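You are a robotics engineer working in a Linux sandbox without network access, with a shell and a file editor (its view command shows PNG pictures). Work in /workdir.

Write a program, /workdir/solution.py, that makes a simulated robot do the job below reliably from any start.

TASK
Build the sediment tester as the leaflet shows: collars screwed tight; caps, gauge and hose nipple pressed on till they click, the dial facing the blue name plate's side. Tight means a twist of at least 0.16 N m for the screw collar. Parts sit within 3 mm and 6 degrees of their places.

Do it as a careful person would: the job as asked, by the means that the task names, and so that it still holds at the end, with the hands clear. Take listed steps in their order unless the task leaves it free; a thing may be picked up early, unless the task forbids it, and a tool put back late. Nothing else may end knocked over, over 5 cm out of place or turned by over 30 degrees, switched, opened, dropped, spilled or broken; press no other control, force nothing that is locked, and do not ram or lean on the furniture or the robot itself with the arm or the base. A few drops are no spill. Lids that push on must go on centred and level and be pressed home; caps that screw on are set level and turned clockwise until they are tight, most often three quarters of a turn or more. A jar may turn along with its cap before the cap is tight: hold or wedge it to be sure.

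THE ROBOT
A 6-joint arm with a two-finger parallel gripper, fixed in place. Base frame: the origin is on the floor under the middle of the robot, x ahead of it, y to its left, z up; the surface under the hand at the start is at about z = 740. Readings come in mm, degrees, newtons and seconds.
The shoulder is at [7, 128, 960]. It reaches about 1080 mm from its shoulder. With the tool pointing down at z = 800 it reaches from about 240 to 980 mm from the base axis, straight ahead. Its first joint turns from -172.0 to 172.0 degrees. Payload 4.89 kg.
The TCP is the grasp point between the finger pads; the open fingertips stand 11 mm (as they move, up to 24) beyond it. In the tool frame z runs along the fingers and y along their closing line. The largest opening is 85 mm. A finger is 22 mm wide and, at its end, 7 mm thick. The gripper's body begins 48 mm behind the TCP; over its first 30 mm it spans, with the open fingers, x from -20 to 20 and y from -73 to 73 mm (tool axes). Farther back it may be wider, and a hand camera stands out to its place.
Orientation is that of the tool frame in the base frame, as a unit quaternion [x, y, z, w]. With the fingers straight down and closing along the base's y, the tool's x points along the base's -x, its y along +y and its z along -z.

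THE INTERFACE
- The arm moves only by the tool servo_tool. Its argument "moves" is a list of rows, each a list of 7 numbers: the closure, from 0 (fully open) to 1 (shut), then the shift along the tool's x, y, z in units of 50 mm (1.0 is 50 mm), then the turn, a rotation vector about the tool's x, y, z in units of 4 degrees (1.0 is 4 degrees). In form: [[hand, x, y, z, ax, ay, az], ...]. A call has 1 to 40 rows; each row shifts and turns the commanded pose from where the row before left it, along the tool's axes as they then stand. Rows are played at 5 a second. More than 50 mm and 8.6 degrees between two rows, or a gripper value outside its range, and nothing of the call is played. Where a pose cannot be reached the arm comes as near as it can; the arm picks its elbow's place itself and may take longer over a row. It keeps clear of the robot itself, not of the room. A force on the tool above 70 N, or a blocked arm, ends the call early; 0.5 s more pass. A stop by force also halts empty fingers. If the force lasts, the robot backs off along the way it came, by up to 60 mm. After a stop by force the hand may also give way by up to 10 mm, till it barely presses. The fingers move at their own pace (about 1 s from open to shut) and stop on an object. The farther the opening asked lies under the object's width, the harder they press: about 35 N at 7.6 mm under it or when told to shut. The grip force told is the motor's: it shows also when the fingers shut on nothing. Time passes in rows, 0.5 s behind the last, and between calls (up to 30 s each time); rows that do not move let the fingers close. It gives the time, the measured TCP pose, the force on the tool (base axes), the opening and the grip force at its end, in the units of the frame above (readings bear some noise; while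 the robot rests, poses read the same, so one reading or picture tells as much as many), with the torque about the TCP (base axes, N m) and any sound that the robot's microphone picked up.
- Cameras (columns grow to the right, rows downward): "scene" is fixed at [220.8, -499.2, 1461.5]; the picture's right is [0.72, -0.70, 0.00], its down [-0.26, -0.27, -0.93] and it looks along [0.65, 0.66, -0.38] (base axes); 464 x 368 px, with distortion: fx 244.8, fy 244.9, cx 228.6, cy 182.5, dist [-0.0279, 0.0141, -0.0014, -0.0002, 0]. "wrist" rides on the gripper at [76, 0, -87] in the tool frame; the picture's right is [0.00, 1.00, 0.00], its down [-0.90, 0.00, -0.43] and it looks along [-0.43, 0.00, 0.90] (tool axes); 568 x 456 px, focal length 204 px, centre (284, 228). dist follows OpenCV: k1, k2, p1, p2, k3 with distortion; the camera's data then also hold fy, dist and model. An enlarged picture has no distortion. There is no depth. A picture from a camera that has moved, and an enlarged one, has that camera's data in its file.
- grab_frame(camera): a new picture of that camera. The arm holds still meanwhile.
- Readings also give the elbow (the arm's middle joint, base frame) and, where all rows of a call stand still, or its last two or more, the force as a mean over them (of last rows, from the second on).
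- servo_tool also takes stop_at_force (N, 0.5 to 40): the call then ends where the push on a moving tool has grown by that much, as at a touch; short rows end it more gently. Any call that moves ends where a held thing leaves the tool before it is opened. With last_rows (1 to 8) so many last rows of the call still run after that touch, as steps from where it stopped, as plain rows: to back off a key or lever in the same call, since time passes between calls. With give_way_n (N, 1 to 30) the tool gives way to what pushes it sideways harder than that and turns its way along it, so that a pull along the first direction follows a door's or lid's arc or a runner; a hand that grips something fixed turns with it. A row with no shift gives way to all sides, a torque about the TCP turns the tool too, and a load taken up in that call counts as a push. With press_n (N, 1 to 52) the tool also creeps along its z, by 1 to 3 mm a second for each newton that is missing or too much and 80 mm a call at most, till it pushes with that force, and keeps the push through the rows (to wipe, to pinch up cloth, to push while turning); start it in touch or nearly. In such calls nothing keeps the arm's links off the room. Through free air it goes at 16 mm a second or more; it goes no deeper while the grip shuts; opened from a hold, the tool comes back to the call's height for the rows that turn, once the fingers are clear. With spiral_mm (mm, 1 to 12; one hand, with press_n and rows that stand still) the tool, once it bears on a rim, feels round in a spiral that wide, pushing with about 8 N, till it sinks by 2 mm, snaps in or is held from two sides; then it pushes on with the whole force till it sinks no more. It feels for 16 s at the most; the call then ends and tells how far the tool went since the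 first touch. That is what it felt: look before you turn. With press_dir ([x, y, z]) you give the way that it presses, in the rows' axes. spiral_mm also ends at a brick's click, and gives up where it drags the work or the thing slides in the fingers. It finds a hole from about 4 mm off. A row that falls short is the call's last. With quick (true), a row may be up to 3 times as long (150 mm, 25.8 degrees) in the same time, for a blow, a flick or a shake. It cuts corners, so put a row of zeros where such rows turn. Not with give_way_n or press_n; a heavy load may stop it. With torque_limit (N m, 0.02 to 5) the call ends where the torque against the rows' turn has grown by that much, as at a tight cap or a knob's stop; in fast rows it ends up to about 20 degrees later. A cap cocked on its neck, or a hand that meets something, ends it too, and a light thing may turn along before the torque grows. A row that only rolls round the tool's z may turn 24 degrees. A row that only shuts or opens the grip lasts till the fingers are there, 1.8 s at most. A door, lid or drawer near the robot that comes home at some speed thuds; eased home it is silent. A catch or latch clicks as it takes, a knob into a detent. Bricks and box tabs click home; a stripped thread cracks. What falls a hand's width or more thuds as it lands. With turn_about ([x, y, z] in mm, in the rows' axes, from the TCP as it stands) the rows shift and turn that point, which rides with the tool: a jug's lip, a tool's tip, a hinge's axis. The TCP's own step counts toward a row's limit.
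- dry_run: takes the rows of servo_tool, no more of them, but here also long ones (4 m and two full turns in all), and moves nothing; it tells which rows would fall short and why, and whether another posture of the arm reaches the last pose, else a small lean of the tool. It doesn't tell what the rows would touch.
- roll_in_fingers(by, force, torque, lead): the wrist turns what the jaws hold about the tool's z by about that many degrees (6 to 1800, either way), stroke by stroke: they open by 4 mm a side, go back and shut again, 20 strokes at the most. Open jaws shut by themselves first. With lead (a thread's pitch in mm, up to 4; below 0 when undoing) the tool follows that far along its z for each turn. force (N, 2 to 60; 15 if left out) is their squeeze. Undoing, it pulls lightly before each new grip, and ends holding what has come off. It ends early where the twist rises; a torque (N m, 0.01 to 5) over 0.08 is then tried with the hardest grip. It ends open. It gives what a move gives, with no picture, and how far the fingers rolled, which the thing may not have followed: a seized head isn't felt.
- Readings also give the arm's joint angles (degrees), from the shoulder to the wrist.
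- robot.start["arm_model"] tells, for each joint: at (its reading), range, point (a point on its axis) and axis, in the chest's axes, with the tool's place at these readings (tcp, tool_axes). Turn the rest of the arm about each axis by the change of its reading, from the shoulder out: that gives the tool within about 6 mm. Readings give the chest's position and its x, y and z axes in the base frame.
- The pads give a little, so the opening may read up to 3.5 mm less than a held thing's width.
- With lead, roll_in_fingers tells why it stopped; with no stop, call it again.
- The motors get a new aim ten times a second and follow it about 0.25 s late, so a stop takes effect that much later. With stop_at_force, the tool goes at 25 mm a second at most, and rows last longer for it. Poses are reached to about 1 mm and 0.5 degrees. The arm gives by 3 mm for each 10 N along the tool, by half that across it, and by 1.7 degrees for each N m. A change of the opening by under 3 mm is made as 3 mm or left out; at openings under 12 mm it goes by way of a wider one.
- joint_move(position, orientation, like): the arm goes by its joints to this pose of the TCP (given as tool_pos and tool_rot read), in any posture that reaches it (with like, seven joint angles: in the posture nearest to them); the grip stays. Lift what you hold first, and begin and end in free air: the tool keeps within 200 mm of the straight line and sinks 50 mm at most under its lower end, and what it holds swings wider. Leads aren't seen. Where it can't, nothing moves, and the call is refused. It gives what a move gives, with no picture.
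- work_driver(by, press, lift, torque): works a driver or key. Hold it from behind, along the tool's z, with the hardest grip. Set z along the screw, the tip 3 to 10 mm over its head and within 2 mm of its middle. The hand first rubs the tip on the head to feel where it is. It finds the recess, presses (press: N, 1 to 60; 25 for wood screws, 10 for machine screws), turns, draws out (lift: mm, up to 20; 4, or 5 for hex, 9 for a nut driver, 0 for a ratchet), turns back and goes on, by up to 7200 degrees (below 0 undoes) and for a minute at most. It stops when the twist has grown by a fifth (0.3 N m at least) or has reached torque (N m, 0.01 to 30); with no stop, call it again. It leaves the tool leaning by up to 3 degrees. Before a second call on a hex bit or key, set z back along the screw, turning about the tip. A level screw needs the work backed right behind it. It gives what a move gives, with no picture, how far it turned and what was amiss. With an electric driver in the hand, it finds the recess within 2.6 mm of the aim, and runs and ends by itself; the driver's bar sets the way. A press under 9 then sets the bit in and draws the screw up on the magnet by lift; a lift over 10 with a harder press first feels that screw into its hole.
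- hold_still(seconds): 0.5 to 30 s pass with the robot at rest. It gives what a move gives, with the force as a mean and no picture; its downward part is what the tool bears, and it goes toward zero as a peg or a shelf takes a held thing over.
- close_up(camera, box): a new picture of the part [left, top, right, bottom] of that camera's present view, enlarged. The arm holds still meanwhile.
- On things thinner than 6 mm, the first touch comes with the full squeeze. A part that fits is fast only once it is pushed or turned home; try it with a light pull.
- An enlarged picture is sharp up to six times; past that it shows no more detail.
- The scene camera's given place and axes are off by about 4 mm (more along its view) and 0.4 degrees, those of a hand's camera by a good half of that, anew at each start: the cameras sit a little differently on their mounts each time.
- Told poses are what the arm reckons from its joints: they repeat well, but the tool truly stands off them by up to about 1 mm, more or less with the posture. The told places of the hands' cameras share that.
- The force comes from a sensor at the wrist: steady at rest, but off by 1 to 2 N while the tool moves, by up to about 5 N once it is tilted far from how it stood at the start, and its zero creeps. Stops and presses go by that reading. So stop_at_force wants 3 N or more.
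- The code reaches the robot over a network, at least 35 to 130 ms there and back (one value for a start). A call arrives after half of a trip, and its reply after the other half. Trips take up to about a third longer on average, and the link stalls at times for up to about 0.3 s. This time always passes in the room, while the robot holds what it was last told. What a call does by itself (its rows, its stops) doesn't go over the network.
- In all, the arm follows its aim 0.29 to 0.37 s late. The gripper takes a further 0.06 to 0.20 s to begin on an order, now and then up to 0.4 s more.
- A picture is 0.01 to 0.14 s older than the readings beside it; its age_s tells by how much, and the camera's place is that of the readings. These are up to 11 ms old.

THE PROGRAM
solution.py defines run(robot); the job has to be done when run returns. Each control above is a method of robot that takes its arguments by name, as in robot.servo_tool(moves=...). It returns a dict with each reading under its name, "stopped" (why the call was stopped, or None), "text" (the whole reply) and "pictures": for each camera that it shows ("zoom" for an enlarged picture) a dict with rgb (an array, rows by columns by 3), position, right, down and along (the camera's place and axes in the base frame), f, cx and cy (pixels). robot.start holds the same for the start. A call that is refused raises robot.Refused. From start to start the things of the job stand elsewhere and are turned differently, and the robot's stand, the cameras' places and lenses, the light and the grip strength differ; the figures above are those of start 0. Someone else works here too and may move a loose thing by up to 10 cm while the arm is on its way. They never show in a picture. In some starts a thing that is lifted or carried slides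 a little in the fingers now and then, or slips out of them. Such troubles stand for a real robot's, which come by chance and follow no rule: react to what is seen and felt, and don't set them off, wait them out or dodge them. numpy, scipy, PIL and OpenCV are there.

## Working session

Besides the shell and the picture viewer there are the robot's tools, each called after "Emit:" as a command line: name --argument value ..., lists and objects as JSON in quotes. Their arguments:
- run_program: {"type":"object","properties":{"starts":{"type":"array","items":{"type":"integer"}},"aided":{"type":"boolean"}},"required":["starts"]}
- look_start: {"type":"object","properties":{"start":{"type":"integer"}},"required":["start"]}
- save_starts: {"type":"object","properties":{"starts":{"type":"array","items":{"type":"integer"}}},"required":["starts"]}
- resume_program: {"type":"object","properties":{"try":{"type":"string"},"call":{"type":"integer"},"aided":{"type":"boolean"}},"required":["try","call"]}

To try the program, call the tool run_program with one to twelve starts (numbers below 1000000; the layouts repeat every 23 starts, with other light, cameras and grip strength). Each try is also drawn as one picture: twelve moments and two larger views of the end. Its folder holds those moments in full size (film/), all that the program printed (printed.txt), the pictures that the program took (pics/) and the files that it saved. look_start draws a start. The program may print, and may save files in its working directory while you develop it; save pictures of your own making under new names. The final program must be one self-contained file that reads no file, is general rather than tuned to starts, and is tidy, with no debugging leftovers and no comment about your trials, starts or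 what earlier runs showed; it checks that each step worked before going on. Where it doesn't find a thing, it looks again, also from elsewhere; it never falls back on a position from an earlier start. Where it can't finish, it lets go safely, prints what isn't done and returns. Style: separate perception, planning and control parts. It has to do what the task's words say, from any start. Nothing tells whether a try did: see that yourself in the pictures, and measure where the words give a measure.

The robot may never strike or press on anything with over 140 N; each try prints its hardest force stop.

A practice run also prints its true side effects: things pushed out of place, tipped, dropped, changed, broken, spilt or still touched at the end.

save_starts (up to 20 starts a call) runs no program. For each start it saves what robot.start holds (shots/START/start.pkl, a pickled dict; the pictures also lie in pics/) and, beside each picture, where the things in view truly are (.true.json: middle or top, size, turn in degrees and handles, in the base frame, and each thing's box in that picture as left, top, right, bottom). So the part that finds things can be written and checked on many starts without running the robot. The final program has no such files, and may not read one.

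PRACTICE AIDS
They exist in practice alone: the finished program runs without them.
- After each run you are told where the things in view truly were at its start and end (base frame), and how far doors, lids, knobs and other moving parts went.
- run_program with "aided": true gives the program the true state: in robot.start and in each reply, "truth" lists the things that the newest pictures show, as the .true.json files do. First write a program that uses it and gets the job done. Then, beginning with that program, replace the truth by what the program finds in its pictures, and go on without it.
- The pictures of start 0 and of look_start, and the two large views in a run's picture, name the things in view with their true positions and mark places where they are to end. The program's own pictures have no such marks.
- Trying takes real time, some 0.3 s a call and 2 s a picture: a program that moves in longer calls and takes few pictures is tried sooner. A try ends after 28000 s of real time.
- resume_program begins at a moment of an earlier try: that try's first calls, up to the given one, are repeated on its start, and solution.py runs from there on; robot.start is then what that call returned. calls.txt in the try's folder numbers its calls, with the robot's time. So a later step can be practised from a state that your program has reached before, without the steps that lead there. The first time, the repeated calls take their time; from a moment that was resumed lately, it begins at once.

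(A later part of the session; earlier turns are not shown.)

```bash
cd /workdir && cat src/30_search.py
```

```text
def camera_error(views, model, pose):
    """The error of the camera's told pose, from views of one upright thing; with the thing's place and the misfit."""
    sights = []
    for view in views:
        fit = fit_model([view], model, slide_to_edges(view, model, pose, 9)[0], np.array([9, 9, 9, 0.01, 0.01, 0.01]))
        if fit.support > 0.6:
            sights.append((view.pose, carry(inverse(view.pose), fit.pose[:3, 3])))

    def error_of(x):
        return frame(x[:3], Rotation.from_rotvec(x[3:6], degrees=True).as_matrix())

    def misfits(x):
        gaps = [x[:3] / 3, x[3:6] / 0.3, x[9:] / 0.003]
        for camera, seen in sights:
            gap = carry(inverse(camera @ error_of(x)), pose[:3, 3] + x[6:9]) - seen * (1 + x[9])
            gaps.append(gap @ with_axis((0, 0, 0), seen)[:3, :3] / (0.12, 0.12, 0.45))
        return np.concatenate(gaps)

    if len(sights) < max(6, len(views) - 1):
        return np.eye(4), pose, np.inf
    found = least_squares(misfits, np.zeros(10), x_scale="jac")
    return error_of(found.x), shifted(pose, found.x[6:9]), float(np.sqrt(np.mean(found.fun ** 2)))


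def edge_merit(view, model, pose, blockers=()):
    """How clearly the picture shows the model's edges, from 0 to 1."""
    points, normals = visible_edges(view, model, pose, blockers)
    if len(points) < 5:
        return 0.0
    gap, strength = match_edges(view, view.project(carry(pose, points)), normals, 2.0)
    return float(np.sum(strength / (strength + 2) * np.exp(-(gap / 1.5) ** 2))) / max(len(gap), 15)


def outline(view, points, margin=0.0):
    """The mask of the picture's part that a convex thing covers, with a margin in mm."""
    mask = np.zeros(view.rgb.shape[:2], np.uint8)
    if (carry(inverse(view.pose), points)[:, 2] > 20).all():
        hull = cv2.convexHull(np.round(view.project(points)).astype(np.int32))
        cv2.fillConvexPoly(mask, hull, 1)
        cv2.polylines(mask, [hull], True, 1, max(1, int(2 * margin * view.scale(points.mean(0)))))
    return mask > 0


def find_rectangles(view, length, width, z, count=3):
    """The likeliest poses of a rectangle that lies level at a height."""
    cell, side = 2.5, 480
    tone = cv2.GaussianBlur(np.sqrt(view.rgb.astype(np.float32).mean(2) + 10) * 22, (0, 0), 0.8)
    tone[view.covered] = np.nan
    centre = view.at_height(view.size / 2, z)
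    lens = np.array([[view.f, 0, view.centre[0]], [0, view.f, view.centre[1]], [0, 0, 1]]) @ inverse(view.pose)[:3]
    halves = [int(round(size / cell / 2)) for size in (length, width)]
    found = []
    for yaw in range(0, 180, 2):
        plane = frame(centre) @ turn(Z, yaw) @ frame((-cell * side / 2, -cell * side / 2, 0))
        to_picture = lens @ plane[:, [0, 1, 3]] * [cell, cell, 1]
        level = cv2.warpPerspective(tone, to_picture, (side, side), flags=cv2.INTER_LINEAR | cv2.WARP_INVERSE_MAP,
                                    borderValue=np.nan)
        slopes = [np.nan_to_num(np.abs(cv2.Sobel(level, cv2.CV_32F, dx, 1 - dx, scale=1 / 8))) for dx in (1, 0)]
        merit = 1.0
        for axis in (0, 1):
            edge = np.maximum(slopes[axis] - 2 * slopes[1 - axis], 0)
            run = 2 * halves[1 - axis]
            edge = cv2.blur(edge / (edge + 2), (run, 1) if axis else (1, run)) + 0.02
            merit = merit * np.roll(edge, halves[axis], 1 - axis) * np.roll(edge, -halves[axis], 1 - axis)
        row, col = np.unravel_index(merit.argmax(), merit.shape)
        found.append((merit[row, col], plane @ frame((cell * col, cell * row, 0))))
    poses = []
    for _, pose in sorted(found, key=lambda f: -f[0]):
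        if len(poses) < count and all(norm(pose[:3, 3] - other[:3, 3]) > 15 for other in poses):
            poses.append(pose)
    return poses


def silhouette(view, things, margin=0.0):
    """The mask of the picture's part that things cover, with a margin in mm."""
    mask = np.zeros(view.rgb.shape[:2], bool)
    for thing in things:
        for block in thing.blocks:
            mask |= outline(view, block.corners(), margin)
    return mask


def board_top(view, board):
    """The mask of a board's top, less its rim."""
    top = board.blocks[0].corners()[1::2]
    return outline(view, top.mean(0) + 0.965 * (top - top.mean(0)))


HUES = ("green", "blue", "amber")


def colour_masks(rgb, grey):
    """Which of the colours are of each named sort, given the bench's grey."""
    r, g, b = np.moveaxis((rgb + 6) / (grey + 6), -1, 0)
    masks = {"green": (g > 1.35 * r) & (g > 1.25 * b), "blue": (b > 1.55 * r) & (b > 1.15 * g),
             "amber": (r > 1.35 * b) & (g > 1.2 * b)}
    neutral = ~(masks["green"] | masks["blue"] | masks["amber"])
    return {**masks, "steel": neutral, "white": neutral & (g > 1.0), "black and white": neutral & ((g < 0.65) | (g > 1.0))}


def bench_grey(view):
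    return np.median(view.smooth[~view.covered][::7], 0)


LEVEL_FIT, ROUGH_FIT = np.array([8, 8, 0.5, 0.05, 0.05, 3]), np.array([8, 8, 4, 0.4, 0.4, 3])


def find_fixture(view, kind, scene):
    """A board or the manifold where the view shows it best, with the merit of the match."""
    plate = kind.blocks[0]
    top = 2 * plate.half[2]
    best, best_merit = None, 0.0
    for pose in find_rectangles(view, *(2 * plate.half[:2]), scene.bench + top):
        if any(norm(pose[:2, 3] - other.pose[:2, 3]) < 120 for other in scene.of(*FIXTURES) if other.kind is not kind):
            continue
        pose = fit_model([view], kind.model, shifted(pose, -top * Z), ROUGH_FIT, reach=6).pose
        if kind is MANIFOLD:
            ways = [pose, pose @ turn(Z, 180)]
            colours = [view.sample(view.project(carry(way, NAME_PLATE))) + 6 for way in ways]
            blue = [np.percentile(c[:, 2] / c[:, 0], 70) for c in colours]
            pose, plausible = ways[int(np.argmax(blue))], max(blue) > 1.12 * min(blue)
        else:
            rim = np.array([a + share * (b - a) for a, b in kind.model.lines[:4] for share in np.linspace(0.1, 0.9, 9)])
            inner, outer = (view.sample(view.project(carry(pose, rim * [k, k, 1]))).mean(1) for k in (0.95, 1.35))
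            plausible = np.median(inner / outer) < 0.92
        sides = [edge_merit(view, Model([], [line]), pose) for line in kind.model.lines[:4]]
        merit = np.prod(sides) ** 0.25
        if plausible and merit > best_merit:
            best, best_merit = Thing(kind, with_axis((*pose[:2, 3], scene.bench), Z, pose[:3, 0])), merit
    return best, best_merit


def find_fixtures(view, scene, least):
    """The missing fixtures that the view shows with at least this merit."""
    found = []
    for thing, merit in sorted((find_fixture(view, kind, scene) for kind in scene.missing(FIXTURES)), key=lambda f: -f[1]):
        if merit > least and all(norm(thing.pose[:2, 3] - other.pose[:2, 3]) > 120 for other in found):
            found.append(thing)
    return found


def oddness(view, things):
    """How much each pixel stands out from the bench or board around it, and which pixels known things explain."""
    boards = [thing for thing in things if thing.kind in BOARDS]
    grounds = [board_top(view, board) for board in boards]
    bare = ~silhouette(view, boards, 2)
    known = view.covered | silhouette(view, [thing for thing in things if thing not in boards], 8)
    known |= ~np.any([bare] + grounds, 0)
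    tone = np.clip(np.sqrt(view.smooth + 10) * 15, 0, 255).astype(np.uint8)
    scale = view.scale(view.at_height(view.size / 2, things[0].pose[2, 3]))
    contrast = np.zeros(tone.shape[:2], np.float32)
    for ground in [bare] + grounds:
        shown = ground & ~known
        if shown.any():
            filled = np.where(shown[..., None], tone, np.median(tone[shown], 0).astype(np.uint8))
            around = cv2.medianBlur(filled, 2 * int(min(50 * scale, 100)) + 1)
            contrast[shown] = cv2.absdiff(tone, around).max(2)[shown]
    slope = np.sqrt(sum(g ** 2 for g in view.slopes(1.0)).mean(2))
    odd = np.clip((contrast - 4) / 16, 0, 0.6) + np.clip((slope - 1.2) / 4, 0, 0.6)
    return odd * ~known, known


def peaks_of(image, scale, least):
    """Pixels where an image, blurred to the size of a part, has its tops; with the heights of these."""
    heap = cv2.GaussianBlur(image.astype(np.float32), (0, 0), 13 * scale)
    tops = np.argwhere((heap == cv2.dilate(heap, np.ones((int(30 * scale),) * 2, np.uint8))) & (heap > least))
    return [(top[::-1].astype(float), float(heap[tuple(top)])) for top in tops]


def find_spots(view, things, bench):
    """Pixels of an overview where an unknown part may lie, each with its colour; the likeliest come first."""
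    odd, known = oddness(view, things)
    scale = view.scale(view.at_height(view.size / 2, bench))
    spots = []
    masks = colour_masks(view.smooth, bench_grey(view))
    for colour in HUES:
        mask = cv2.morphologyEx((masks[colour] & ~known).astype(np.uint8), cv2.MORPH_CLOSE, np.ones((int(8 * scale),) * 2, np.uint8))
        _, labels, stats, _ = cv2.connectedComponentsWithStats(mask)
        small = (labels > 0) & (stats[labels, cv2.CC_STAT_AREA] < 7000 * scale ** 2)
        solid = cv2.morphologyEx(small.astype(np.uint8), cv2.MORPH_CLOSE, np.ones((int(20 * scale),) * 2, np.uint8))
        spots += [(2 + height, pixel, colour) for pixel, height in peaks_of(solid, scale, 0.3)]
    ring = np.array([r * heading(a) for r in (40, 48) for a in range(0, 360, 10)])
    for pixel, height in peaks_of(odd, scale, 0.08):
        around = view.sample(view.project(view.at_height(pixel, bench + 12) + ring), odd.astype(np.float32))
        spots.append((height - around.mean(), pixel, None))
    return [(pixel, colour) for merit, pixel, colour in sorted(spots, key=lambda s: -s[0]) if merit > 0.08]


def find_bare_bench(view, things, bench):
    """Points of the bench that have nothing around them."""
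    odd, known = oddness(view, things)
    scale = view.scale(view.at_height(view.size / 2, bench))
    plain = (odd < 0.15) & ~known & (np.abs(view.smooth / bench_grey(view) - 1).max(2) < 0.22)
    room = cv2.distanceTransform(np.pad(plain, 1).astype(np.uint8), cv2.DIST_L2, 3)[1:-1, 1:-1]
    stride = int(25 * scale)
    return view.at_height(np.argwhere(room[::stride, ::stride] > 55 * scale)[:, ::-1] * stride, bench)


def resting_poses(kind, ground, on_board):
    """For each way in which a part may lie on a top of that height, its poses over the origin."""
    rests = kind.rests + ([frame(kind.perch * Z)] if on_board and kind.perch is not None else [])
    return [[frame(ground * Z) @ turn(Z, yaw) @ rest
             for yaw in range(0, 360, 360 if kind.is_round and abs(rest[2, 2]) > 0.999 else 20)] for rest in rests]


def resting_spread(kind, pose):
    """How far a fit may move a part that rests in this pose."""
    tilt = 0.3 if abs(pose[2, 2]) > 0.999 else 2.0
    return np.array([8, 8, 0.5, tilt, tilt, 0.01 if kind.is_round and tilt < 1 else 15])


def blockers_of(things):
    return [(thing.kind.model, thing.pose) for thing in things]


def fit_part(views, kind, pose, spread, blockers=(), axes=None, swing=24):
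    """A part's pose from a good guess. A gauge's round body leaves open where its stem points, so that is tried out."""
    pose = fit_model(views, kind.model, pose, spread, axes, blockers, reach=3, pivot=kind.model.middle).pose
    if kind is GAUGE:
        swung = [pose @ DIAL @ turn(Z, angle) @ inverse(DIAL) for angle in range(-swing, swing + 1, 2)]
        pose = max(swung, key=lambda guess: edge_merit(views[0], STEM, guess))
        pose = fit_model(views, kind.model, pose, spread, axes, blockers, pivot=kind.model.middle).pose
    return pose


def refit(views, kind, pose, neighbours, reach, swing=24):
    """The pose of a resting part that has been found to within reach."""
    blockers = blockers_of(neighbours)
    pose = slide_to_edges(views[0], kind.model, pose, reach, blockers, Z, steps=9)[0]
    return fit_part(views, kind, pose, resting_spread(kind, pose), blockers, swing=swing)


def find_standing(views, thing, blockers, reach, sway=0.5, company=()):
    """The pose of a thing that stands in the tester, and how well the first view bears it out.

    company are the things that it stands on or that lie on it; they help to find it.
    """
    model, to_thing = thing.kind.model, inverse(thing.pose)
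    whole = model if not company else Model(
        model.solids + [solid.moved(to_thing @ other.pose) for other in company for solid in other.kind.model.solids],
        dots=model.dots)
    spread, pivot = np.array([3, 3, max(0.5, sway / 3), sway, sway, 0.01 if thing.kind.is_round else 10]), thing.kind.top * Z
    fits = [fit_model(views, whole, pose, spread, blockers=blockers, reach=1.5, pivot=pivot)
            for pose in (thing.pose, slide_to_edges(views[0], whole, thing.pose, reach, blockers, Z)[0])]
    merits = [edge_merit(views[0], whole, fit.pose, blockers) + 0.005 * fit.dots / len(views) for fit in fits]
    pose = fits[int(merits[1] > merits[0] + 0.02)].pose
    if company:
        blockers = list(blockers) + blockers_of(company)
        pose = fit_model(views, model, pose, spread * (0.1, 0.1, 1, 1, 1, 1), blockers=blockers, reach=0.5, pivot=pivot).pose
    return pose, max(merits)


# A pad's faint edges say little about how far off it is.
HELD_FIT, FAINT_FIT = np.array([1.5, 1, 0.8, 1, 3, 1.5]), np.array([1.5, 1, 0.08, 1, 3, 1.5])
SLID_FIT = np.array([3, 1, 3, 1.5, 6, 2])


def find_in_hand(view, kind, held):
    """A held part's pose in the tool frame, about where it was or slid and swung between the pads; with its merit."""
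    tool, model = view.tool, kind.model
    best = fit_part([view], kind, tool @ held, FAINT_FIT if kind is PAD else HELD_FIT, axes=tool)
    best_merit = edge_merit(view, model, best) + (0.16 if kind is PAD else 0.04)
    pads = frame(15 * Z)
    swung = [tool @ pads @ turn(Y, pitch) @ inverse(pads) @ held for pitch in range(-24, 25, 8)]
    guesses = [slide_to_edges(view, model, pose, 10, normal=tool[:3, 1]) for pose in swung]
    for pose, _ in sorted(guesses, key=lambda guess: -guess[1])[:3]:
        pose = fit_part([view], kind, pose, SLID_FIT, axes=tool)
        merit = edge_merit(view, model, pose)
        if merit > best_merit:
            best, best_merit = pose, merit
    return inverse(tool) @ best, best_merit


def faces_away(view, pose):
    """Whether a picture shows that the gauge faces the other way: its dial has dark marks, its back is plain."""
    front, scale = carry(inverse(pose), view.eye)[1] < 0, view.scale(pose[:3, 3])
    face = outline(view, carry(pose, GAUGE_FACE * (1, 1 if front else -1, 1))) & ~view.covered
    return face.sum() > 150 * scale ** 2 and front != ((dark_marks(view, scale, 100)[face] > 0.06).mean() > 0.02)


def has_room(thing, neighbours):
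    """Whether a part can lie there beside its neighbours; an upright one may have its stem in a hole."""
    core = 0.3 * thing.kind.model.middle + 0.7 * thing.kind.model.skin[::3]
    core = carry(thing.pose, core[core[:, 2] > 1] if thing.tilt < 8 else core)
    return all(block.distance(core).min() > -1 for other in neighbours for block in other.blocks)


def likeness(view, thing, neighbours, grey):
    """How well a picture bears out a part: by its edges, its colour, the dots on it and the lack of stray edges round it."""
    inside = silhouette(view, [thing])
    if not inside.any() or not has_room(thing, neighbours):
        return 0.0
    if colour_masks(view.smooth[inside], grey)[thing.kind.colour].mean() < 0.4:
        return 0.0
    if thing.kind is GAUGE and faces_away(view, thing.pose):
        return 0.0
    around = silhouette(view, [thing], 10) & ~silhouette(view, [thing], 3) & ~view.covered
    for other in neighbours:
        explained = silhouette(view, [other], 3)
        if other.kind in BOARDS:
            explained &= ~board_top(view, other)
        around &= ~explained
    slope = np.sqrt(sum(g[around] ** 2 for g in view.slopes(1.8)).mean(1))
    merit = edge_merit(view, thing.kind.model, thing.pose, blockers_of(neighbours)) - 0.6 * (slope > 5).sum() / max(len(slope), 100)
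    dots = find_dots(view, view.scale(thing.middle))
    dots = dots[inside[dots[:, 1].astype(int), dots[:, 0].astype(int)]]
    on_rings = (np.abs(match_dots(view, thing.kind.model, thing.pose, dots)[2]) < 0.4 * view.scale(thing.middle)).sum()
    if thing.kind is SUPPORT:
        return merit + 0.005 * on_rings - 0.004 * max(len(dots) - on_rings - 12, 0) - 0.12 * (thing.tilt > 70)
    return merit - 0.004 * max(len(dots) - 30, 0)


def identify(view, ray, kinds, grounds, neighbours, grey):
    """The part that best explains the picture near a ray (eye, direction), with the merit of the match."""
    eye, way = ray
    best, best_merit = None, 0.0
    for kind, (ground, on_board) in itertools.product(kinds, grounds):
        for poses in resting_poses(kind, ground, on_board):
            guesses = []
            for pose in poses:
                middle = carry(pose, kind.model.middle)
                pose = shifted(pose, eye + way * (middle[2] - eye[2]) / way[2] - middle)
                guesses.append(slide_to_edges(view, kind.model, pose, 14 if kind.colour in HUES else 27, normal=Z))
            for pose, _ in sorted(guesses, key=lambda guess: -guess[1])[:1 if kind is GAUGE else 3]:
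                thing = Thing(kind, refit([view], kind, pose, neighbours, 3.5, swing=180))
                merit = likeness(view, thing, neighbours, grey)
                if merit > best_merit:
                    best, best_merit = thing, merit
    return best, best_merit


class Scene:
    """What is known of the bench: its height and colour, points where it is bare, the things on it and the seats."""

    def __init__(self):
        self.bench, self.grey, self.bare = BENCH_HEIGHT, None, np.zeros((0, 3))
        self.things, self.seats = [], []

    def move_fixture(self, fixture, pose):
        """Notes that a board or the manifold has been moved, with all that is on it."""
        pose = pose if pose[:3, 0] @ fixture.pose[:3, 0] > 0 else pose @ turn(Z, 180)
        change, plate = pose @ inverse(fixture.pose), fixture.blocks[0]
        riders = {thing for thing in self.things + [seat.site for seat in self.seats]
                  if plate.distance(np.array([*thing.middle[:2], plate.pose[2, 3]])) < 0}
        for thing in riders:
            thing.pose = change @ thing.pose

    @property
    def open_seats(self):
        return [seat for seat in self.seats if not seat.done]

    def of(self, *kinds):
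        return [thing for thing in self.things if thing.kind in kinds]

    def missing(self, kinds=PARTS):
        return [kind for kind in kinds if len(self.of(kind)) < kind.count]

    def near(self, point, without=()):
        """The things that may hide, or show beside, something at a point."""
        return [thing for thing in self.things
                if thing not in without and min(block.distance(point) for block in thing.blocks) < 70]

    def grounds(self, eye, way):
        """The tops that a part on a ray may lie on, as (height, whether it is a board's)."""
        tops, open_bench = [], True
        for fixture in self.of(*FIXTURES):
            plate = fixture.blocks[0]
            height = plate.pose[2, 3] + plate.half[2]
            over, under = (np.max(np.abs(carry(plate.to_local, eye + way * (z - eye[2]) / way[2])[:2]) - plate.half[:2])
                           for z in (height + 10, self.bench + 10))
            tops += [(height, fixture.kind is not MANIFOLD)] * bool(over < 12)
            open_bench &= under > -15
        return tops + [(self.bench, False)] * bool(open_bench or not tops)
```

```bash
cd /workdir && cat src/40_plan.py
```

```text
# =============================================================================
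# Planning
# =============================================================================

class Linkage:
    """The arm's shape: a swivel, two long links in one plane and a wrist that is set off from that plane."""

    ROLL_LIMIT, LEAN_LIMIT = 168.0, 62.0

    def __init__(self, start):
        model = start["arm_model"]
        base, shoulder, _, elbow, knuckle, bend, flange = np.array(model["point"], float)
        side, bend_axis = np.array(model["axis"], float)[[1, 5]]
        wrist = bend + bend_axis * ((flange - bend) @ bend_axis)
        self.base = base + start["chest position"]
        self.reach = norm(np.cross(elbow - shoulder, side)) + norm(np.cross(knuckle - elbow, side)) - 9
        self.offset, self.link, self.hand = (bend - base) @ side, norm(wrist - bend), norm(model["tcp"] - wrist)

    def posture(self, tools):
        """For tool poses: the last joint's roll, the span of the long links, and the middles of the wrist's housings."""
        x, z = tools[..., :3, 0], tools[..., :3, 2]
        wrist = tools[..., :3, 3] - self.hand * z
        dx, dy, _ = np.moveaxis(wrist - self.base, -1, 0)
        swivel = np.arctan2(dy, dx) - np.arcsin(self.offset / np.maximum(np.hypot(dx, dy), self.offset))
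        side = np.stack([-np.sin(swivel), np.cos(swivel), 0 * swivel], -1)
        back = unit(np.cross(side, z))
        knuckle = wrist + self.link * back
        forearm_end = knuckle - self.offset * side
        roll = np.degrees(np.arctan2((np.cross(back, x) * z).sum(-1), (back * x).sum(-1)))
        return roll, np.linalg.norm(forearm_end - self.base, axis=-1), np.stack([knuckle, forearm_end], -2)

    def roll(self, tool):
        return float(self.posture(tool)[0])

    def rolled(self, tool, roll):
        """The tool, turned about its z till the last joint has this angle."""
        return tool @ turn(Z, roll - self.roll(tool))

    def within_reach(self, tool):
        """The tool, drawn in toward the base as far as the arm needs."""
        for _ in range(4):
            excess = self.posture(tool)[1] - self.reach
            if excess > 0:
                tool = shifted(tool, 1.1 * excess * unit(flat(self.base - tool[:3, 3])))
        return tool

    def strain(self, tools):
        """How awkward tool poses are for the arm; infinite where it cannot take them."""
        roll, span, _ = self.posture(tools)
        lean = np.degrees(np.arccos(np.clip(-tools[..., 2, 2], -1, 1)))
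        cost = (lean / 28) ** 2 + 0.5 * (roll / self.ROLL_LIMIT) ** 2 + (np.maximum(span - self.reach + 40, 0) / 28) ** 2
        able = (span < self.reach) & (span > 0.3 * self.reach) & (np.abs(roll) < self.ROLL_LIMIT) & (lean < self.LEAN_LIMIT)
        return np.where(able, cost, np.inf)


class Room:
    """What the hand has to keep clear of: the bench, the things on it, and whatever stands beyond them.

    Beyond the ground between the robot and the known things, the hand keeps inside a bowl that widens upward.
    """

    CELL, CELLS, FAR = 6.0, 440, 30.0
    BOWL_SLOPE, BOWL_DEPTH, HOUSING = 0.55, 290.0, 62.0

    def __init__(self, linkage, bench, things, without=None):
        self.linkage, self.bench = linkage, bench
        self.blocks = [block for thing in things if thing is not without for block in thing.blocks]
        ground = np.zeros((self.CELLS, self.CELLS), np.uint8)
        for thing in things:
            hull = cv2.convexHull(self.cells(np.vstack([carry(thing.pose, thing.kind.model.skin), linkage.base])))
            cv2.fillConvexPoly(ground, hull, 1)
            cv2.polylines(ground, [hull], True, 1, int((30 if thing.kind in FIXTURES or thing.seat else 90) / self.CELL))
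        ground = cv2.morphologyEx(ground, cv2.MORPH_CLOSE, cv2.getStructuringElement(cv2.MORPH_ELLIPSE, (21, 21)))
        beyond = np.minimum(cv2.distanceTransform(1 - ground, cv2.DIST_L2, 5), self.CELLS) * self.CELL
        self.bowl = np.minimum(beyond / self.BOWL_SLOPE, self.BOWL_DEPTH) + bench

    def cells(self, points):
        return np.clip(np.round(points[..., :2] / self.CELL) + self.CELLS // 2, 0, self.CELLS - 1).astype(np.int32)

    def gaps(self, points, floor, far):
        """The least distance to a floor or a thing for each set of points (sets by points by 3), up to far."""
        gaps = np.minimum((points[..., 2] - floor).min(1), far)
        low, high = points.min((0, 1)), points.max((0, 1))
        for block in self.blocks:
            middle, size = block.pose[:3, 3], block.extent + far
            if (middle + size > low).all() and (middle - size < high).all():
                near = np.nonzero((np.abs(points - middle) < size).all(-1))
                np.minimum.at(gaps, near[0], block.distance(points[near]))
        return gaps

    def clearance(self, tools, opening, load=None, spacing=4.0):
        """The least distance to anything for each tool pose; load are the tool-frame points of what is held."""
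        tools = np.asarray(tools)
        skin = hand_skin(int(round(opening)), spacing)
        skin = skin if load is None else np.vstack([skin, load])
        points = skin @ tools[:, :3, :3].transpose(0, 2, 1) + tools[:, None, :3, 3]
        cells = self.cells(points)
        housings = self.gaps(self.linkage.posture(tools)[2], self.bench, self.FAR + self.HOUSING) - self.HOUSING
        return np.minimum(self.gaps(points, self.bowl[cells[..., 1], cells[..., 0]], self.FAR), housings)

    def route(self, start, goal, opening, load=None):
        """Poses that lead from start to goal, over whatever lies between."""
        linkage = self.linkage
        rolls = linkage.roll(start), linkage.roll(goal)
        count = int(max(norm(goal[:3, 3] - start[:3, 3]) / 40, abs(rolls[1] - rolls[0]) / 7.5,
                        norm(rotation_between(start, goal)) / 7.5)) + 1
        polar = np.array([(bearing(p), norm(p[:2]), p[2]) for p in (start[:3, 3] - linkage.base, goal[:3, 3] - linkage.base)])
        line = []
        for share in np.linspace(0, 1, count + 1):
            angle, radius, height = (1 - share, share) @ polar
            tool = with_axis(linkage.base + radius * heading(angle) + height * Z, (1 - share) * start[:3, 2] + share * goal[:3, 2])
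            line.append(linkage.rolled(tool, np.interp(share, (0, 1), rolls)))
        ends = self.clearance([start, goal], opening, load, 8.0)
        best, best_slack = None, -np.inf
        for height in np.arange(min(start[2, 3], goal[2, 3]), self.bench + self.BOWL_DEPTH + 80, 20):
            raised = [linkage.within_reach(shifted(pose, max(height - pose[2, 3], 0) * Z)) for pose in line]
            path = [start] + raised + [goal]
            checks = np.array([a + share * (b - a) for a, b in zip(path, path[1:])
                               for share in np.linspace(0, 1, int(norm(b[:3, 3] - a[:3, 3]) / 20) + 2)[1:]])
            wanted = np.full(len(checks), 22.0)
            for end, gap in zip((start, goal), ends):
                turned = np.linalg.norm(checks[:, :3, :3] - end[:3, :3], axis=(1, 2))
                away = np.linalg.norm(checks[:, :2, 3] - end[:2, 3], axis=1) + 50 * turned
                wanted = np.minimum(wanted, min(gap, 10) - 1 + 0.6 * away)
            slack = (self.clearance(checks, opening, load, 8.0) - wanted).min()
            if slack > best_slack:
                best, best_slack = path, slack
            if slack >= 0:
                break
        return [b for a, b in zip(best, best[1:]) if np.abs(b - a).max() > 1e-3] or [goal]

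    def viewpoint(self, tools, near, opening, load=None):
        """Of the tool poses, the one that is free and handiest coming from the pose near; None if there is none."""
        tools = np.array(tools)
        cost = self.linkage.strain(tools) + np.abs(self.linkage.posture(tools)[0] - self.linkage.roll(near)) / 60
        for index in np.argsort(cost):
            if np.isfinite(cost[index]) and self.clearance(tools[[index]], opening, load, 8.0)[0] > 15:
                return tools[index]
        return None


class Holds:
    """The ways to hold a kind of part: its poses in the tool frame, with the grips and costs of these holds."""

    def __init__(self, kind):
        self.kind = kind
        self.grips, tools, costs = zip(*((grip, *tool) for grip in kind.grips for tool in grip.tools()))
        self.inverses, self.poses, self.costs = np.array(tools), np.linalg.inv(tools), np.array(costs)

    def fits_hand(self, index):
        """Whether the part stays off all but the finger pads."""
        skin = carry(self.inverses[index], hand_skin(int(round(self.grips[index].width)) + 3, 4.0))
        return all(block.distance(skin).min() > 0.3 for block in self.kind.blocks)


holds_of = functools.lru_cache(maxsize=None)(Holds)


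class Places:
    """Poses in which a part may be left, with their costs. It comes down into them from rise mm above.

    seat is the seat that they lie at, if any; final tells whether the part is to stay there.
    """

    def __init__(self, poses, costs, rise, seat=None, final=False):
        self.poses, self.costs, self.rise, self.seat, self.final = np.array(poses), np.array(costs, float), rise, seat, final


class Stop:
    """A tool pose at which a part is taken or left, with the opening to use there and its cost."""

    def __init__(self, tool, opening, cost):
        self.tool, self.opening, self.cost = tool, opening, cost


class Transfer:
    """A plan to move a thing: its pose in the tool frame, the grip, and the stops where it is taken and left."""

    def __init__(self, thing, places, held, grip, take, leave, cost):
        self.thing, self.places, self.held, self.grip = thing, places, held, grip
        self.take, self.leave, self.cost = take, leave, cost


STAND_OFF, LIFT, HOVER = 50.0, 25.0, 14.0


def backed(tool, distance=STAND_OFF):
    return tool @ frame((0, 0, -distance))


def stop_costs(linkage, tools, rise):
    """How awkward tool poses are, with the way up from them; a camera below the hand sees badly."""
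    strain = np.maximum(linkage.strain(tools), linkage.strain(tools + frame(rise * Z) - np.eye(4)))
    return strain + 4 * np.maximum(-tools[..., 2, 0], 0)


def best_stop(room, tools, costs, width, rise, ceiling):
    """The cheapest of the tool poses where the open hand can come and go and the shut one can rise."""
    order = [i for i in np.argsort(costs) if costs[i] < ceiling]
    best, tries = None, 6
    for index, rough in zip(order, room.clearance(tools[order], width + 4, spacing=12.0) if order else []):
        tool = tools[index]
        if rough < 0.8 or costs[index] + 3 / min(rough, 10) >= ceiling or not tries:
            continue
        tries -= best is not None
        shut = room.clearance([shifted(tool, up * Z) for up in (0, rise / 3, 2 * rise / 3, rise)], width).min()
        for play in (14, 9, 5) if shut > 0.8 else ():
            gap = min(shut, room.clearance([backed(tool, back) for back in (0, 15, 32, STAND_OFF)], width + play).min())
            cost = costs[index] + 3 / min(gap, 10) + 5 / play if gap > 0.8 else np.inf
            if cost < ceiling:
                best, ceiling = Stop(tool, width + play, cost), cost
            if gap >= min(shut, 10):
                break
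    return best


def plan_leave(room, held, width, places, ceiling=40.0):
    """The cheapest stop at which a part that is held so can be left in one of the places; or None."""
    tools = places.poses @ inverse(held)
    return best_stop(room, tools, stop_costs(room.linkage, tools, places.rise) + places.costs, width, places.rise, ceiling)


def plan_transfer(room, thing, places, ceiling=25.0):
    """The cheapest way to bring a thing into one of the places; or None."""
    holds, linkage = holds_of(thing.kind), room.linkage
    starts = thing.pose @ thing.kind.spins
    steep = -np.cos(np.radians(linkage.LEAN_LIMIT))
    usable = np.nonzero(((starts[:, 2, :3] @ holds.inverses[:, :3, 2].T).min(0) < steep)
                        & ((places.poses[:, 2, :3] @ holds.inverses[:, :3, 2].T).min(0) < steep))[0]
    takes = starts @ holds.inverses[usable, None]
    take_costs = stop_costs(linkage, takes, LIFT)
    leave_costs = (stop_costs(linkage, places.poses @ holds.inverses[usable, None], places.rise) + places.costs).min(1)
    least = 3 / 10 + 5 / 14
    bounds = holds.costs[usable] + take_costs.min(1) + leave_costs + 2 * least
    best, tries = None, 12
    for i in np.argsort(bounds):
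        index, width = usable[i], holds.grips[usable[i]].width
        if bounds[i] >= ceiling - 0.3 or not tries:
            break
        left = ceiling - holds.costs[index]
        take = best_stop(room, takes[i], take_costs[i], width, LIFT, left - leave_costs[i] - least)
        if take and holds.fits_hand(index):
            tries -= best is not None
            leave = plan_leave(room, holds.poses[index], width, places, left - take.cost)
            if leave:
                ceiling = holds.costs[index] + take.cost + leave.cost
                best = Transfer(thing, places, holds.poses[index], holds.grips[index], take, leave, ceiling)
    return best


class Planner:
    """Chooses the next move toward filling a seat."""

    def __init__(self, scene, linkage):
        self.scene, self.linkage = scene, linkage

    def room(self, without=None):
        return Room(self.linkage, self.scene.bench, self.scene.things, without)

    @staticmethod
    def seat_places(seat):
        """The seat itself; a gauge may go in somewhat askew, as it is turned true before it is pressed home."""
        pose = shifted(seat.pose, PAD_DROP * (seat.kind is PAD) * Z)
        angles = np.array([0, -10, 10, -20, 20]) if seat.kind is GAUGE else np.arange(0, 360, 15)
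        costs = np.abs(angles) / 10 * (seat.kind is GAUGE)
        return Places([pose @ turn(Z, angle) for angle in angles], costs, seat.fitting.clear + HOVER, seat, True)

    def port_places(self, seat, thing):
        """The port with the gauge facing wrong, in those ways from which it can be taken again and set right."""
        room, final = self.room(thing), self.seat_places(seat)
        poses = [seat.pose @ turn(Z, angle) for angle in range(45, 360, 45)]
        onward = [(pose, plan_transfer(room, Thing(GAUGE, pose), final)) for pose in poses]
        onward = [(pose, transfer.cost) for pose, transfer in onward if transfer]
        return Places(*zip(*onward), final.rise, seat) if onward else None

    def bench_places(self, thing, most_tilt):
        """Free spots of the bench, with the part as upright as it will lie and its head toward the robot."""
        scene, base = self.scene, self.linkage.base
        rests = [rest for rest in thing.kind.rests if angle_between(rest[:3, 2], Z) < most_tilt]
        others = [block for other in scene.things if other is not thing for block in other.blocks]
        spots = np.array([(x, y, scene.bench) for x, y, _ in scene.bare]).reshape(-1, 3)
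        gaps = np.min([block.distance(spots + 10 * Z) for block in others], 0)
        costs = (np.linalg.norm(spots - thing.middle, axis=1) / 200 + np.abs(np.linalg.norm(spots - base, axis=1) - 650) / 100
                 + 150 / np.clip(gaps, 1, 150))
        chosen = []
        for i in np.argsort(costs):
            if len(chosen) < 3 and gaps[i] > 60 and all(norm(spots[i] - spots[j]) > 70 for j in chosen):
                chosen.append(i)
        poses, pose_costs = [], []
        for i, rest, yaw in itertools.product(chosen, rests, range(0, 360, 20)):
            pose = turn(Z, yaw) @ rest
            pose = shifted(pose, spots[i] - flat(carry(pose, thing.kind.model.middle)))
            cost = costs[i] - costs[chosen[0]] + angle_between(pose[:3, 2], Z) / 30 + 2 * pose[:3, 2] @ unit(flat(spots[i] - base))
            poses += list(pose @ thing.kind.spins[::2])
            pose_costs += [cost + 2] * len(thing.kind.spins[::2])
        return Places(poses, pose_costs, LIFT) if poses else None

    def next_transfer(self, seat):
        """A move of a loose part into the seat, or else to where it can be taken better; or None."""
        loose = [thing for thing in self.scene.of(seat.kind) if thing.seat is None]
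        loose.sort(key=lambda thing: norm(thing.middle - seat.pose[:3, 3]))
        stages = [lambda thing: self.seat_places(seat), lambda thing: seat.kind is GAUGE and self.port_places(seat, thing),
                  lambda thing: self.bench_places(thing, thing.tilt - 30), lambda thing: self.bench_places(thing, thing.tilt + 30)]
        for stage, thing in itertools.product(stages, loose):
            places = stage(thing)
            transfer = places and plan_transfer(self.room(thing), thing, places)
            if transfer:
                return transfer
        return None
```

```bash
cd /workdir && cat src/50_arm.py src/60_survey.py
```

```text
# =============================================================================
# Control
# =============================================================================

class Trouble(Exception):
    """A step did not work out."""


class Arm:
    """Moves the tool along paths given in the base frame and keeps the latest readings."""

    def __init__(self, robot):
        self.robot = robot
        self.closure, self.clicks = 0.0, 0
        self.note(robot.start)
        self.aim = self.pose.copy()

    def note(self, reply):
        self.reply = reply
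        self.pose = frame(reply["tool_pos"], Rotation.from_quat(reply["tool_rot"]).as_matrix())
        self.opening, self.squeeze = float(reply["grip_width"]), float(reply["finger_force"])
        self.force = np.array(reply.get("mean force", reply["wrist_force"]), float)
        self.twist = -float(np.dot(reply["wrist_torque"], self.pose[:3, 2]))
        self.clicks += any(sound in reply["text"].lower() for sound in ("heard: snap", "heard: click"))
        return reply

    @property
    def position(self):
        return self.pose[:3, 3]

    @property
    def holds(self):
        """Whether the fingers have met something on their way to the opening asked."""
        return self.squeeze > 0.8 and self.opening > 3

    def rows_along(self, path, step, swing):
        """Rows that lead through the path's poses, each with the aim that it leaves."""
        rows, aim = [], self.aim
        for goal in path:
            start, spin = aim, rotation_between(aim, goal)
            count = max(1, int(np.ceil(max(norm(goal[:3, 3] - start[:3, 3]) / step, norm(spin) / swing) - 1e-6)))
            for i in range(1, count + 1):
                next_pose = blend(start, goal, i / count)
                shift = np.round(carry(inverse(aim), next_pose[:3, 3]), 1)
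                spin = np.round(rotation_between(aim, next_pose), 1)
                aim = aim @ frame(shift, Rotation.from_rotvec(spin, degrees=True).as_matrix())
                rows.append(([self.closure, *map(float, shift / 50), *map(float, spin / 4)], aim))
        return rows

    def follow(self, path, step=40.0, swing=7.5, rest=1, **options):
        """Goes through the poses, step mm and swing degrees a row at most. Returns whether it got to the end."""
        rows = self.rows_along(path, step, swing)
        rows += [([self.closure] + [0.0] * 6, rows[-1][1])] * rest
        for first in range(0, len(rows), 40):
            batch = rows[first:first + 40]
            reply = self.note(self.robot.servo_tool(moves=[row for row, _ in batch], **options))
            self.aim = batch[-1][1]
            short = bool(reply["stopped"]) or "out of reach" in reply["text"]
            if short or "press_n" in options:
                self.aim = self.pose.copy()
                return not short
        return True

    def ask_opening(self, opening):
        """Sets the opening that the fingers go to during the next move."""
        self.closure = float(np.clip(1 - opening / 85.0, 0, 1))

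    def grip(self, opening):
        self.ask_opening(opening)
        self.note(self.robot.servo_tool(moves=[[self.closure] + [0.0] * 6] * 2))

    def rest(self, seconds=0.5):
        self.note(self.robot.hold_still(seconds=seconds))

    def settle(self, goal, point, tolerance=0.2):
        """Sets the tool down on its goal again and again till the tool-frame point lies right sideways."""
        misses = []
        for attempt in range(14):
            miss = carry(self.pose, point) - carry(goal, point)
            if norm(miss[:2]) < tolerance * (1 + 0.08 * attempt) and abs(miss[2]) < 0.8:
                return
            misses.append(carry(self.pose, point) - carry(self.aim, point))
            aim = shifted(goal, -np.sum(misses, 0) / (len(misses) + 0.5))
            if not self.follow([shifted(aim, 2 * heading(137 * attempt) + 2 * Z), aim], rest=0):
                return

    def touch(self, shift, force=4.0, step=1.2):
        """Moves slowly by the shift. Returns whether something stopped the tool on the way."""
        return not self.follow([shifted(self.aim, shift)], step=step, stop_at_force=force)


class Camera:
    """The wrist camera, with the error of its told pose taken out."""

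    def __init__(self, robot, arm):
        self.robot, self.arm = robot, arm
        picture = robot.start["pictures"]["wrist"]
        self.f, self.centre = picture["f"], np.array([picture["cx"], picture["cy"]])
        self.size = np.array(picture["rgb"].shape[1::-1], float)
        self.mount = inverse(arm.pose) @ self.told_pose(picture)
        self.sightings = 1
        self.error = np.eye(4)

    @staticmethod
    def told_pose(picture):
        axes = np.column_stack([picture["right"], picture["down"], picture["along"]])
        return frame(picture["position"], Rotation.from_matrix(axes).as_matrix())

    def view(self, point=None, width=None):
        """A new picture: the whole view, or one enlarged to show so many mm around a point."""
        if point is None:
            picture = self.robot.grab_frame(camera="wrist")["pictures"]["wrist"]
        else:
            local = carry(inverse(self.arm.pose @ self.mount @ self.error), point)
            depth = max(local[2], 20.0)
            off_axis = np.hypot(1, norm(local[:2]) / depth)
            half = self.size / 2 / np.clip(self.size[1] * depth / (self.f * width * off_axis), 1, 6)
            middle = np.clip(self.centre + self.f * local[:2] / depth, half, self.size - half)
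            box = [float(c) for c in (*(middle - half), *(middle + half))]
            picture = self.robot.close_up(camera="wrist", box=box)["pictures"]["zoom"]
        told = self.told_pose(picture)
        self.sightings += 1
        self.mount = blend(self.mount, inverse(self.arm.pose) @ told, 1 / self.sightings)
        pose = placed(told, (told[:3, 3] + carry(self.arm.pose, self.mount[:3, 3])) / 2)
        return View(picture["rgb"], pose @ self.error, picture["f"], picture["cx"], picture["cy"],
                    pose @ inverse(self.mount), self.arm.opening)

    def facing(self, tool, point, distance, slant):
        """The tool, shifted to have a point so far from the camera, slant degrees from its z toward the fingers."""
        sight = np.array([-np.sin(np.radians(slant)), 0, np.cos(np.radians(slant))])
        return placed(tool, point - tool[:3, :3] @ (self.mount[:3, 3] + distance * sight))


class Pilot:
    """Takes the hand, with what it carries, round the things on the bench."""

    def __init__(self, robot, scene):
        self.scene, self.linkage = scene, Linkage(robot.start)
        self.arm = Arm(robot)
        self.camera = Camera(robot, self.arm)
        self.carried, self.held = None, None

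    @property
    def load(self):
        return None if self.carried is None else carry(self.held, self.carried.kind.model.skin[::5])

    def room(self, without=None):
        return Room(self.linkage, self.scene.bench, self.scene.things, without or self.carried)

    def check_hold(self):
        if self.carried is not None and not self.arm.holds:
            raise Trouble("it is not in the fingers")

    def move(self, path, **options):
        """Follows a path that has to be free."""
        arrived = self.arm.follow(path, **options)
        self.check_hold()
        if not arrived:
            raise Trouble("a move ended early (%s)" % (self.arm.reply["stopped"] or "out of reach"))

    def go(self, tool, opening=None):
        """Takes the tool through free air to a pose, with the fingers going to an opening on the way."""
        arm = self.arm
        if opening is not None:
            arm.ask_opening(opening)
        self.move(self.room().route(arm.aim, tool, max(arm.opening, opening or 0), self.load), rest=2)
        if norm(arm.position - tool[:3, 3]) > 1.3 or norm(rotation_between(arm.pose, tool)) > 0.9:
            arm.aim = arm.pose.copy()

    def go_to_see(self, point, distance, slants, yaws=range(0, 360, 15), lean=0.0):
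        """Opens the hand and brings the camera to see a point, at the first slant to be had. Returns whether it could."""
        room = self.room()
        for slant in slants:
            tools = [self.camera.facing(tool_down(point, yaw, lean), point, distance, slant) for yaw in yaws]
            tool = room.viewpoint(tools, self.arm.aim, 85)
            if tool is not None:
                self.go(tool, 85)
                return True
        return False

    def go_past(self, point, tool):
        """Brings the camera to see a point past the held part, the hand turned as tool is. Returns whether it could."""
        room = self.room()
        for distance, slant in itertools.product(range(150, 351, 25), (0, 8, -8)):
            pose = room.viewpoint([self.camera.facing(tool, point, distance, slant)], tool, self.arm.opening, self.load)
            if pose is not None:
                self.go(pose)
                return True
        return False


# =============================================================================
# The job
# =============================================================================

class Surveyor:
    """Takes the camera round the bench and keeps the scene up to date."""

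    HEIGHT, FIELD = 415.0, 640.0
    LIKELY, PLAIN, CERTAIN = 0.35, 0.44, 0.6

    def __init__(self, pilot):
        self.pilot, self.camera, self.scene = pilot, pilot.camera, pilot.scene
        self.dismissed, self.upsets = [], []

    def overview(self, point, height=HEIGHT):
        """A picture of the bench around a point, or None where the arm cannot get."""
        point = np.array([point[0], point[1], self.scene.bench])
        yaws = bearing(point - self.pilot.linkage.base) + np.array([-15, 0, 15])
        for slant in (10, 18, 26, 34):
            if self.pilot.go_to_see(point, height / np.cos(np.radians(slant)), [slant], yaws=yaws):
                return self.camera.view(point, self.FIELD * height / self.HEIGHT)
        return None

    def find_fixtures(self):
        """Sweeps over the bench, from the middle outward, till both boards and the manifold are found."""
        base, scene = self.pilot.linkage.base, self.scene
        scene.things = []
        for radius, swing in itertools.product((700, 520), (0, 22, 44, -22, 66, -44, 88)):
            view = self.overview(base + radius * heading(swing))
            for guess in find_fixtures(view, scene, self.LIKELY) if view else []:
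                view = self.overview(guess.middle)
                for thing in find_fixtures(view, scene, self.PLAIN) if view else []:
                    if norm(thing.middle - guess.middle) < 50:
                        scene.things.append(thing)
                        scene.grey = bench_grey(view) if scene.grey is None or thing.kind is MANIFOLD else scene.grey
            if not scene.missing(FIXTURES):
                return
        raise Trouble("cannot find the " + " or the ".join(kind.name for kind in scene.missing(FIXTURES)))

    def check_fixture(self, view, fixture):
        """Notes where a board or the manifold stands now."""
        found, merit = find_fixture(view, fixture.kind, self.scene)
        if merit > self.PLAIN and norm(flat(found.middle - fixture.middle)) > 5:
            self.scene.move_fixture(fixture, found.pose)
        if not any(seat.part for seat in self.scene.seats) or fixture.kind in BOARDS:
            level = placed(fixture.pose, [*fixture.pose[:2, 3], self.scene.bench])
            fixture.pose = fit_model([view], fixture.kind.model, level, LEVEL_FIT, reach=6).pose

    def examine(self, ray, colour, without=()):
        """Enlarges the view along a ray. Returns the likeliest part there, its merit and the picture."""
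        scene, (eye, way) = self.scene, ray
        point = eye + way * (scene.bench + 25 - eye[2]) / way[2]
        kinds = [kind for kind in PARTS if (kind.colour == colour if colour in HUES else kind.colour not in HUES)]
        view = self.camera.view(point, 130)
        return (*identify(view, ray, kinds, scene.grounds(*ray), scene.near(point, without), scene.grey), view)

    def confirm(self, thing, first_view):
        """Whether a doubtful part shows at the same place from another side; the two views then fix its pose."""
        scene, middle = self.scene, thing.middle
        seen_along = bearing(middle - first_view.eye)
        open_side = sum((unit(flat(other.middle - middle)) for other in scene.near(middle, [thing])), np.zeros(3))
        yaws = [yaw for yaw in range(0, 360, 15) if abs(wrap(yaw - seen_along)) > 45 and heading(yaw) @ open_side >= 0]
        if not self.pilot.go_to_see(middle, 230, (25, 10), yaws=yaws):
            return True
        eye = carry(self.pilot.arm.pose, self.camera.mount[:3, 3])
        found, merit, view = self.examine((eye, middle - eye), thing.kind.colour, [thing])
        if merit < self.LIKELY or found.kind is not thing.kind or (norm(found.middle - middle) > 5 and merit < self.CERTAIN):
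            return False
        thing.pose = refit([view, first_view], thing.kind, found.pose, scene.near(middle, [thing]), 1.0)
        return True

    def scan(self, point, kinds=PARTS, height=HEIGHT, enough=99):
        """Looks around a point for missing parts of these kinds, till it has found enough."""
        scene, view = self.scene, self.overview(point, height)
        if view is None:
            return
        for fixture in scene.of(*FIXTURES):
            if norm(fixture.pose[:2, 3] - point[:2]) < 100:
                self.check_fixture(view, fixture)
        tried, doubtful, misses = list(self.dismissed), [], 0
        while misses < 3 and enough:
            colours = [kind.colour if kind.colour in HUES else None for kind in scene.missing(kinds)]
            spots = [(view.at_height(pixel, scene.bench + 20), pixel, colour)
                     for pixel, colour in find_spots(view, scene.things, scene.bench) if colour in colours]
            spots = [s for s in spots if norm((s[0] - point)[:2]) < 0.62 * height and all(norm(s[0] - t) > 15 for t in tried)]
            if not spots:
                break
            spot, pixel, colour = spots[0]
            tried.append(spot)
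            thing, merit, close_view = self.examine((view.eye, view.rays(pixel)), colour)
            if merit > self.LIKELY and scene.missing([thing.kind]) and has_room(thing, scene.near(thing.middle)):
                scene.things.append(thing)
                enough -= thing.kind in kinds
                if merit < self.CERTAIN and colour is None:
                    doubtful.append((thing, close_view, spot))
            else:
                misses += 1
        scene.bare = np.vstack([scene.bare, find_bare_bench(view, scene.things, scene.bench)])
        for thing, close_view, spot in doubtful:
            if not self.confirm(thing, close_view):
                scene.things.remove(thing)
                self.dismissed.append(spot)

    def calibrate(self):
        """Finds the error of the camera's told pose, and the bench's height, from views all round a pad."""
        pilot, scene = self.pilot, self.scene
        for attempt in range(5):
            self.scan(scene.of(PAD_BOARD)[0].middle + 30 * attempt * heading(120 * attempt), [PAD], enough=1)
            if not scene.of(PAD):
                continue
            pad = scene.of(PAD)[0]
            outward, views = bearing(pad.middle - pilot.linkage.base), []
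            for yaw, lean, slant in ((0, 25, 28), (0, -25, 25), (-90, 0, 0), (-90, 0, 36), (0, 0, 0), (80, 0, 36), (80, 0, 0)):
                if pilot.go_to_see(pad.middle, 175, [slant], yaws=outward + yaw + np.array([-15, 0, 15]), lean=lean):
                    views.append(self.camera.view(pad.middle, 65))
            error, pose, misfit = camera_error(views, PAD.model, pad.pose)
            scene.things = scene.of(*FIXTURES)
            bench = pose[2, 3] - PAD.perch - BOARD_TOP
            if misfit < 1.5 and abs(bench - scene.bench) < 6:
                self.camera.error, scene.bench = self.camera.error @ error, bench
                return
        raise Trouble("cannot calibrate the camera on a pad")

    def find_parts(self, kinds=PARTS):
        """Looks over the boards and the manifold, then all round them, till no part of these kinds is missing."""
        scene, self.dismissed = self.scene, []
        for reach, height in ((0, self.HEIGHT), (150, 340), (260, self.HEIGHT)):
            for kind, side in itertools.product(FIXTURES, (0, 90, 180, 270) if reach else (0,)):
                if scene.missing(kinds):
                    self.scan(carry(scene.of(kind)[0].pose, reach * heading(side)), height=height)

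    def sight(self, thing):
        """Looks from where the hand is whether a loose part still lies about there, and notes its pose."""
        scene, view = self.scene, self.camera.view(thing.middle, 130)
        neighbours = scene.near(thing.middle, [thing])
        found = Thing(thing.kind, refit([view], thing.kind, thing.pose, neighbours, 5))
        merit = likeness(view, found, neighbours, scene.grey)
        if merit < self.LIKELY:
            ray = view.eye, thing.middle - view.eye
            found, merit = identify(view, ray, [thing.kind], scene.grounds(*ray), neighbours, scene.grey)
        if merit < self.LIKELY - 0.07:
            self.lose(thing, thing.middle)
            raise Trouble("it is no longer where it was")
        thing.pose = found.pose

    def lose(self, thing, point):
        """Notes that a part has gone from about a point."""
        self.scene.things.remove(thing)
        if thing.seat:
            thing.seat.vacate()
        self.upsets.append(point)

    def find_again(self, kind):
        """Looks around where things were not as expected, and all over the bench if no part of this kind is left."""
        scene = self.scene
        while self.upsets:
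            point, self.dismissed = self.upsets.pop(), []
            self.scan(min(scene.of(*FIXTURES), key=lambda fixture: fixture.blocks[0].distance(point)).middle)
            for reach, side in ((0, 0), (120, 0), (120, 120), (120, 240)):
                if scene.missing():
                    self.scan(point + reach * heading(side), height=340)
        if all(thing.seat for thing in scene.of(kind)):
            self.find_parts([kind])

    def survey(self):
        self.find_fixtures()
        self.calibrate()
        self.scan(self.scene.of(MANIFOLD)[0].middle)
        self.scene.seats = seats_on(self.scene.of(MANIFOLD)[0])
        self.find_parts()
```

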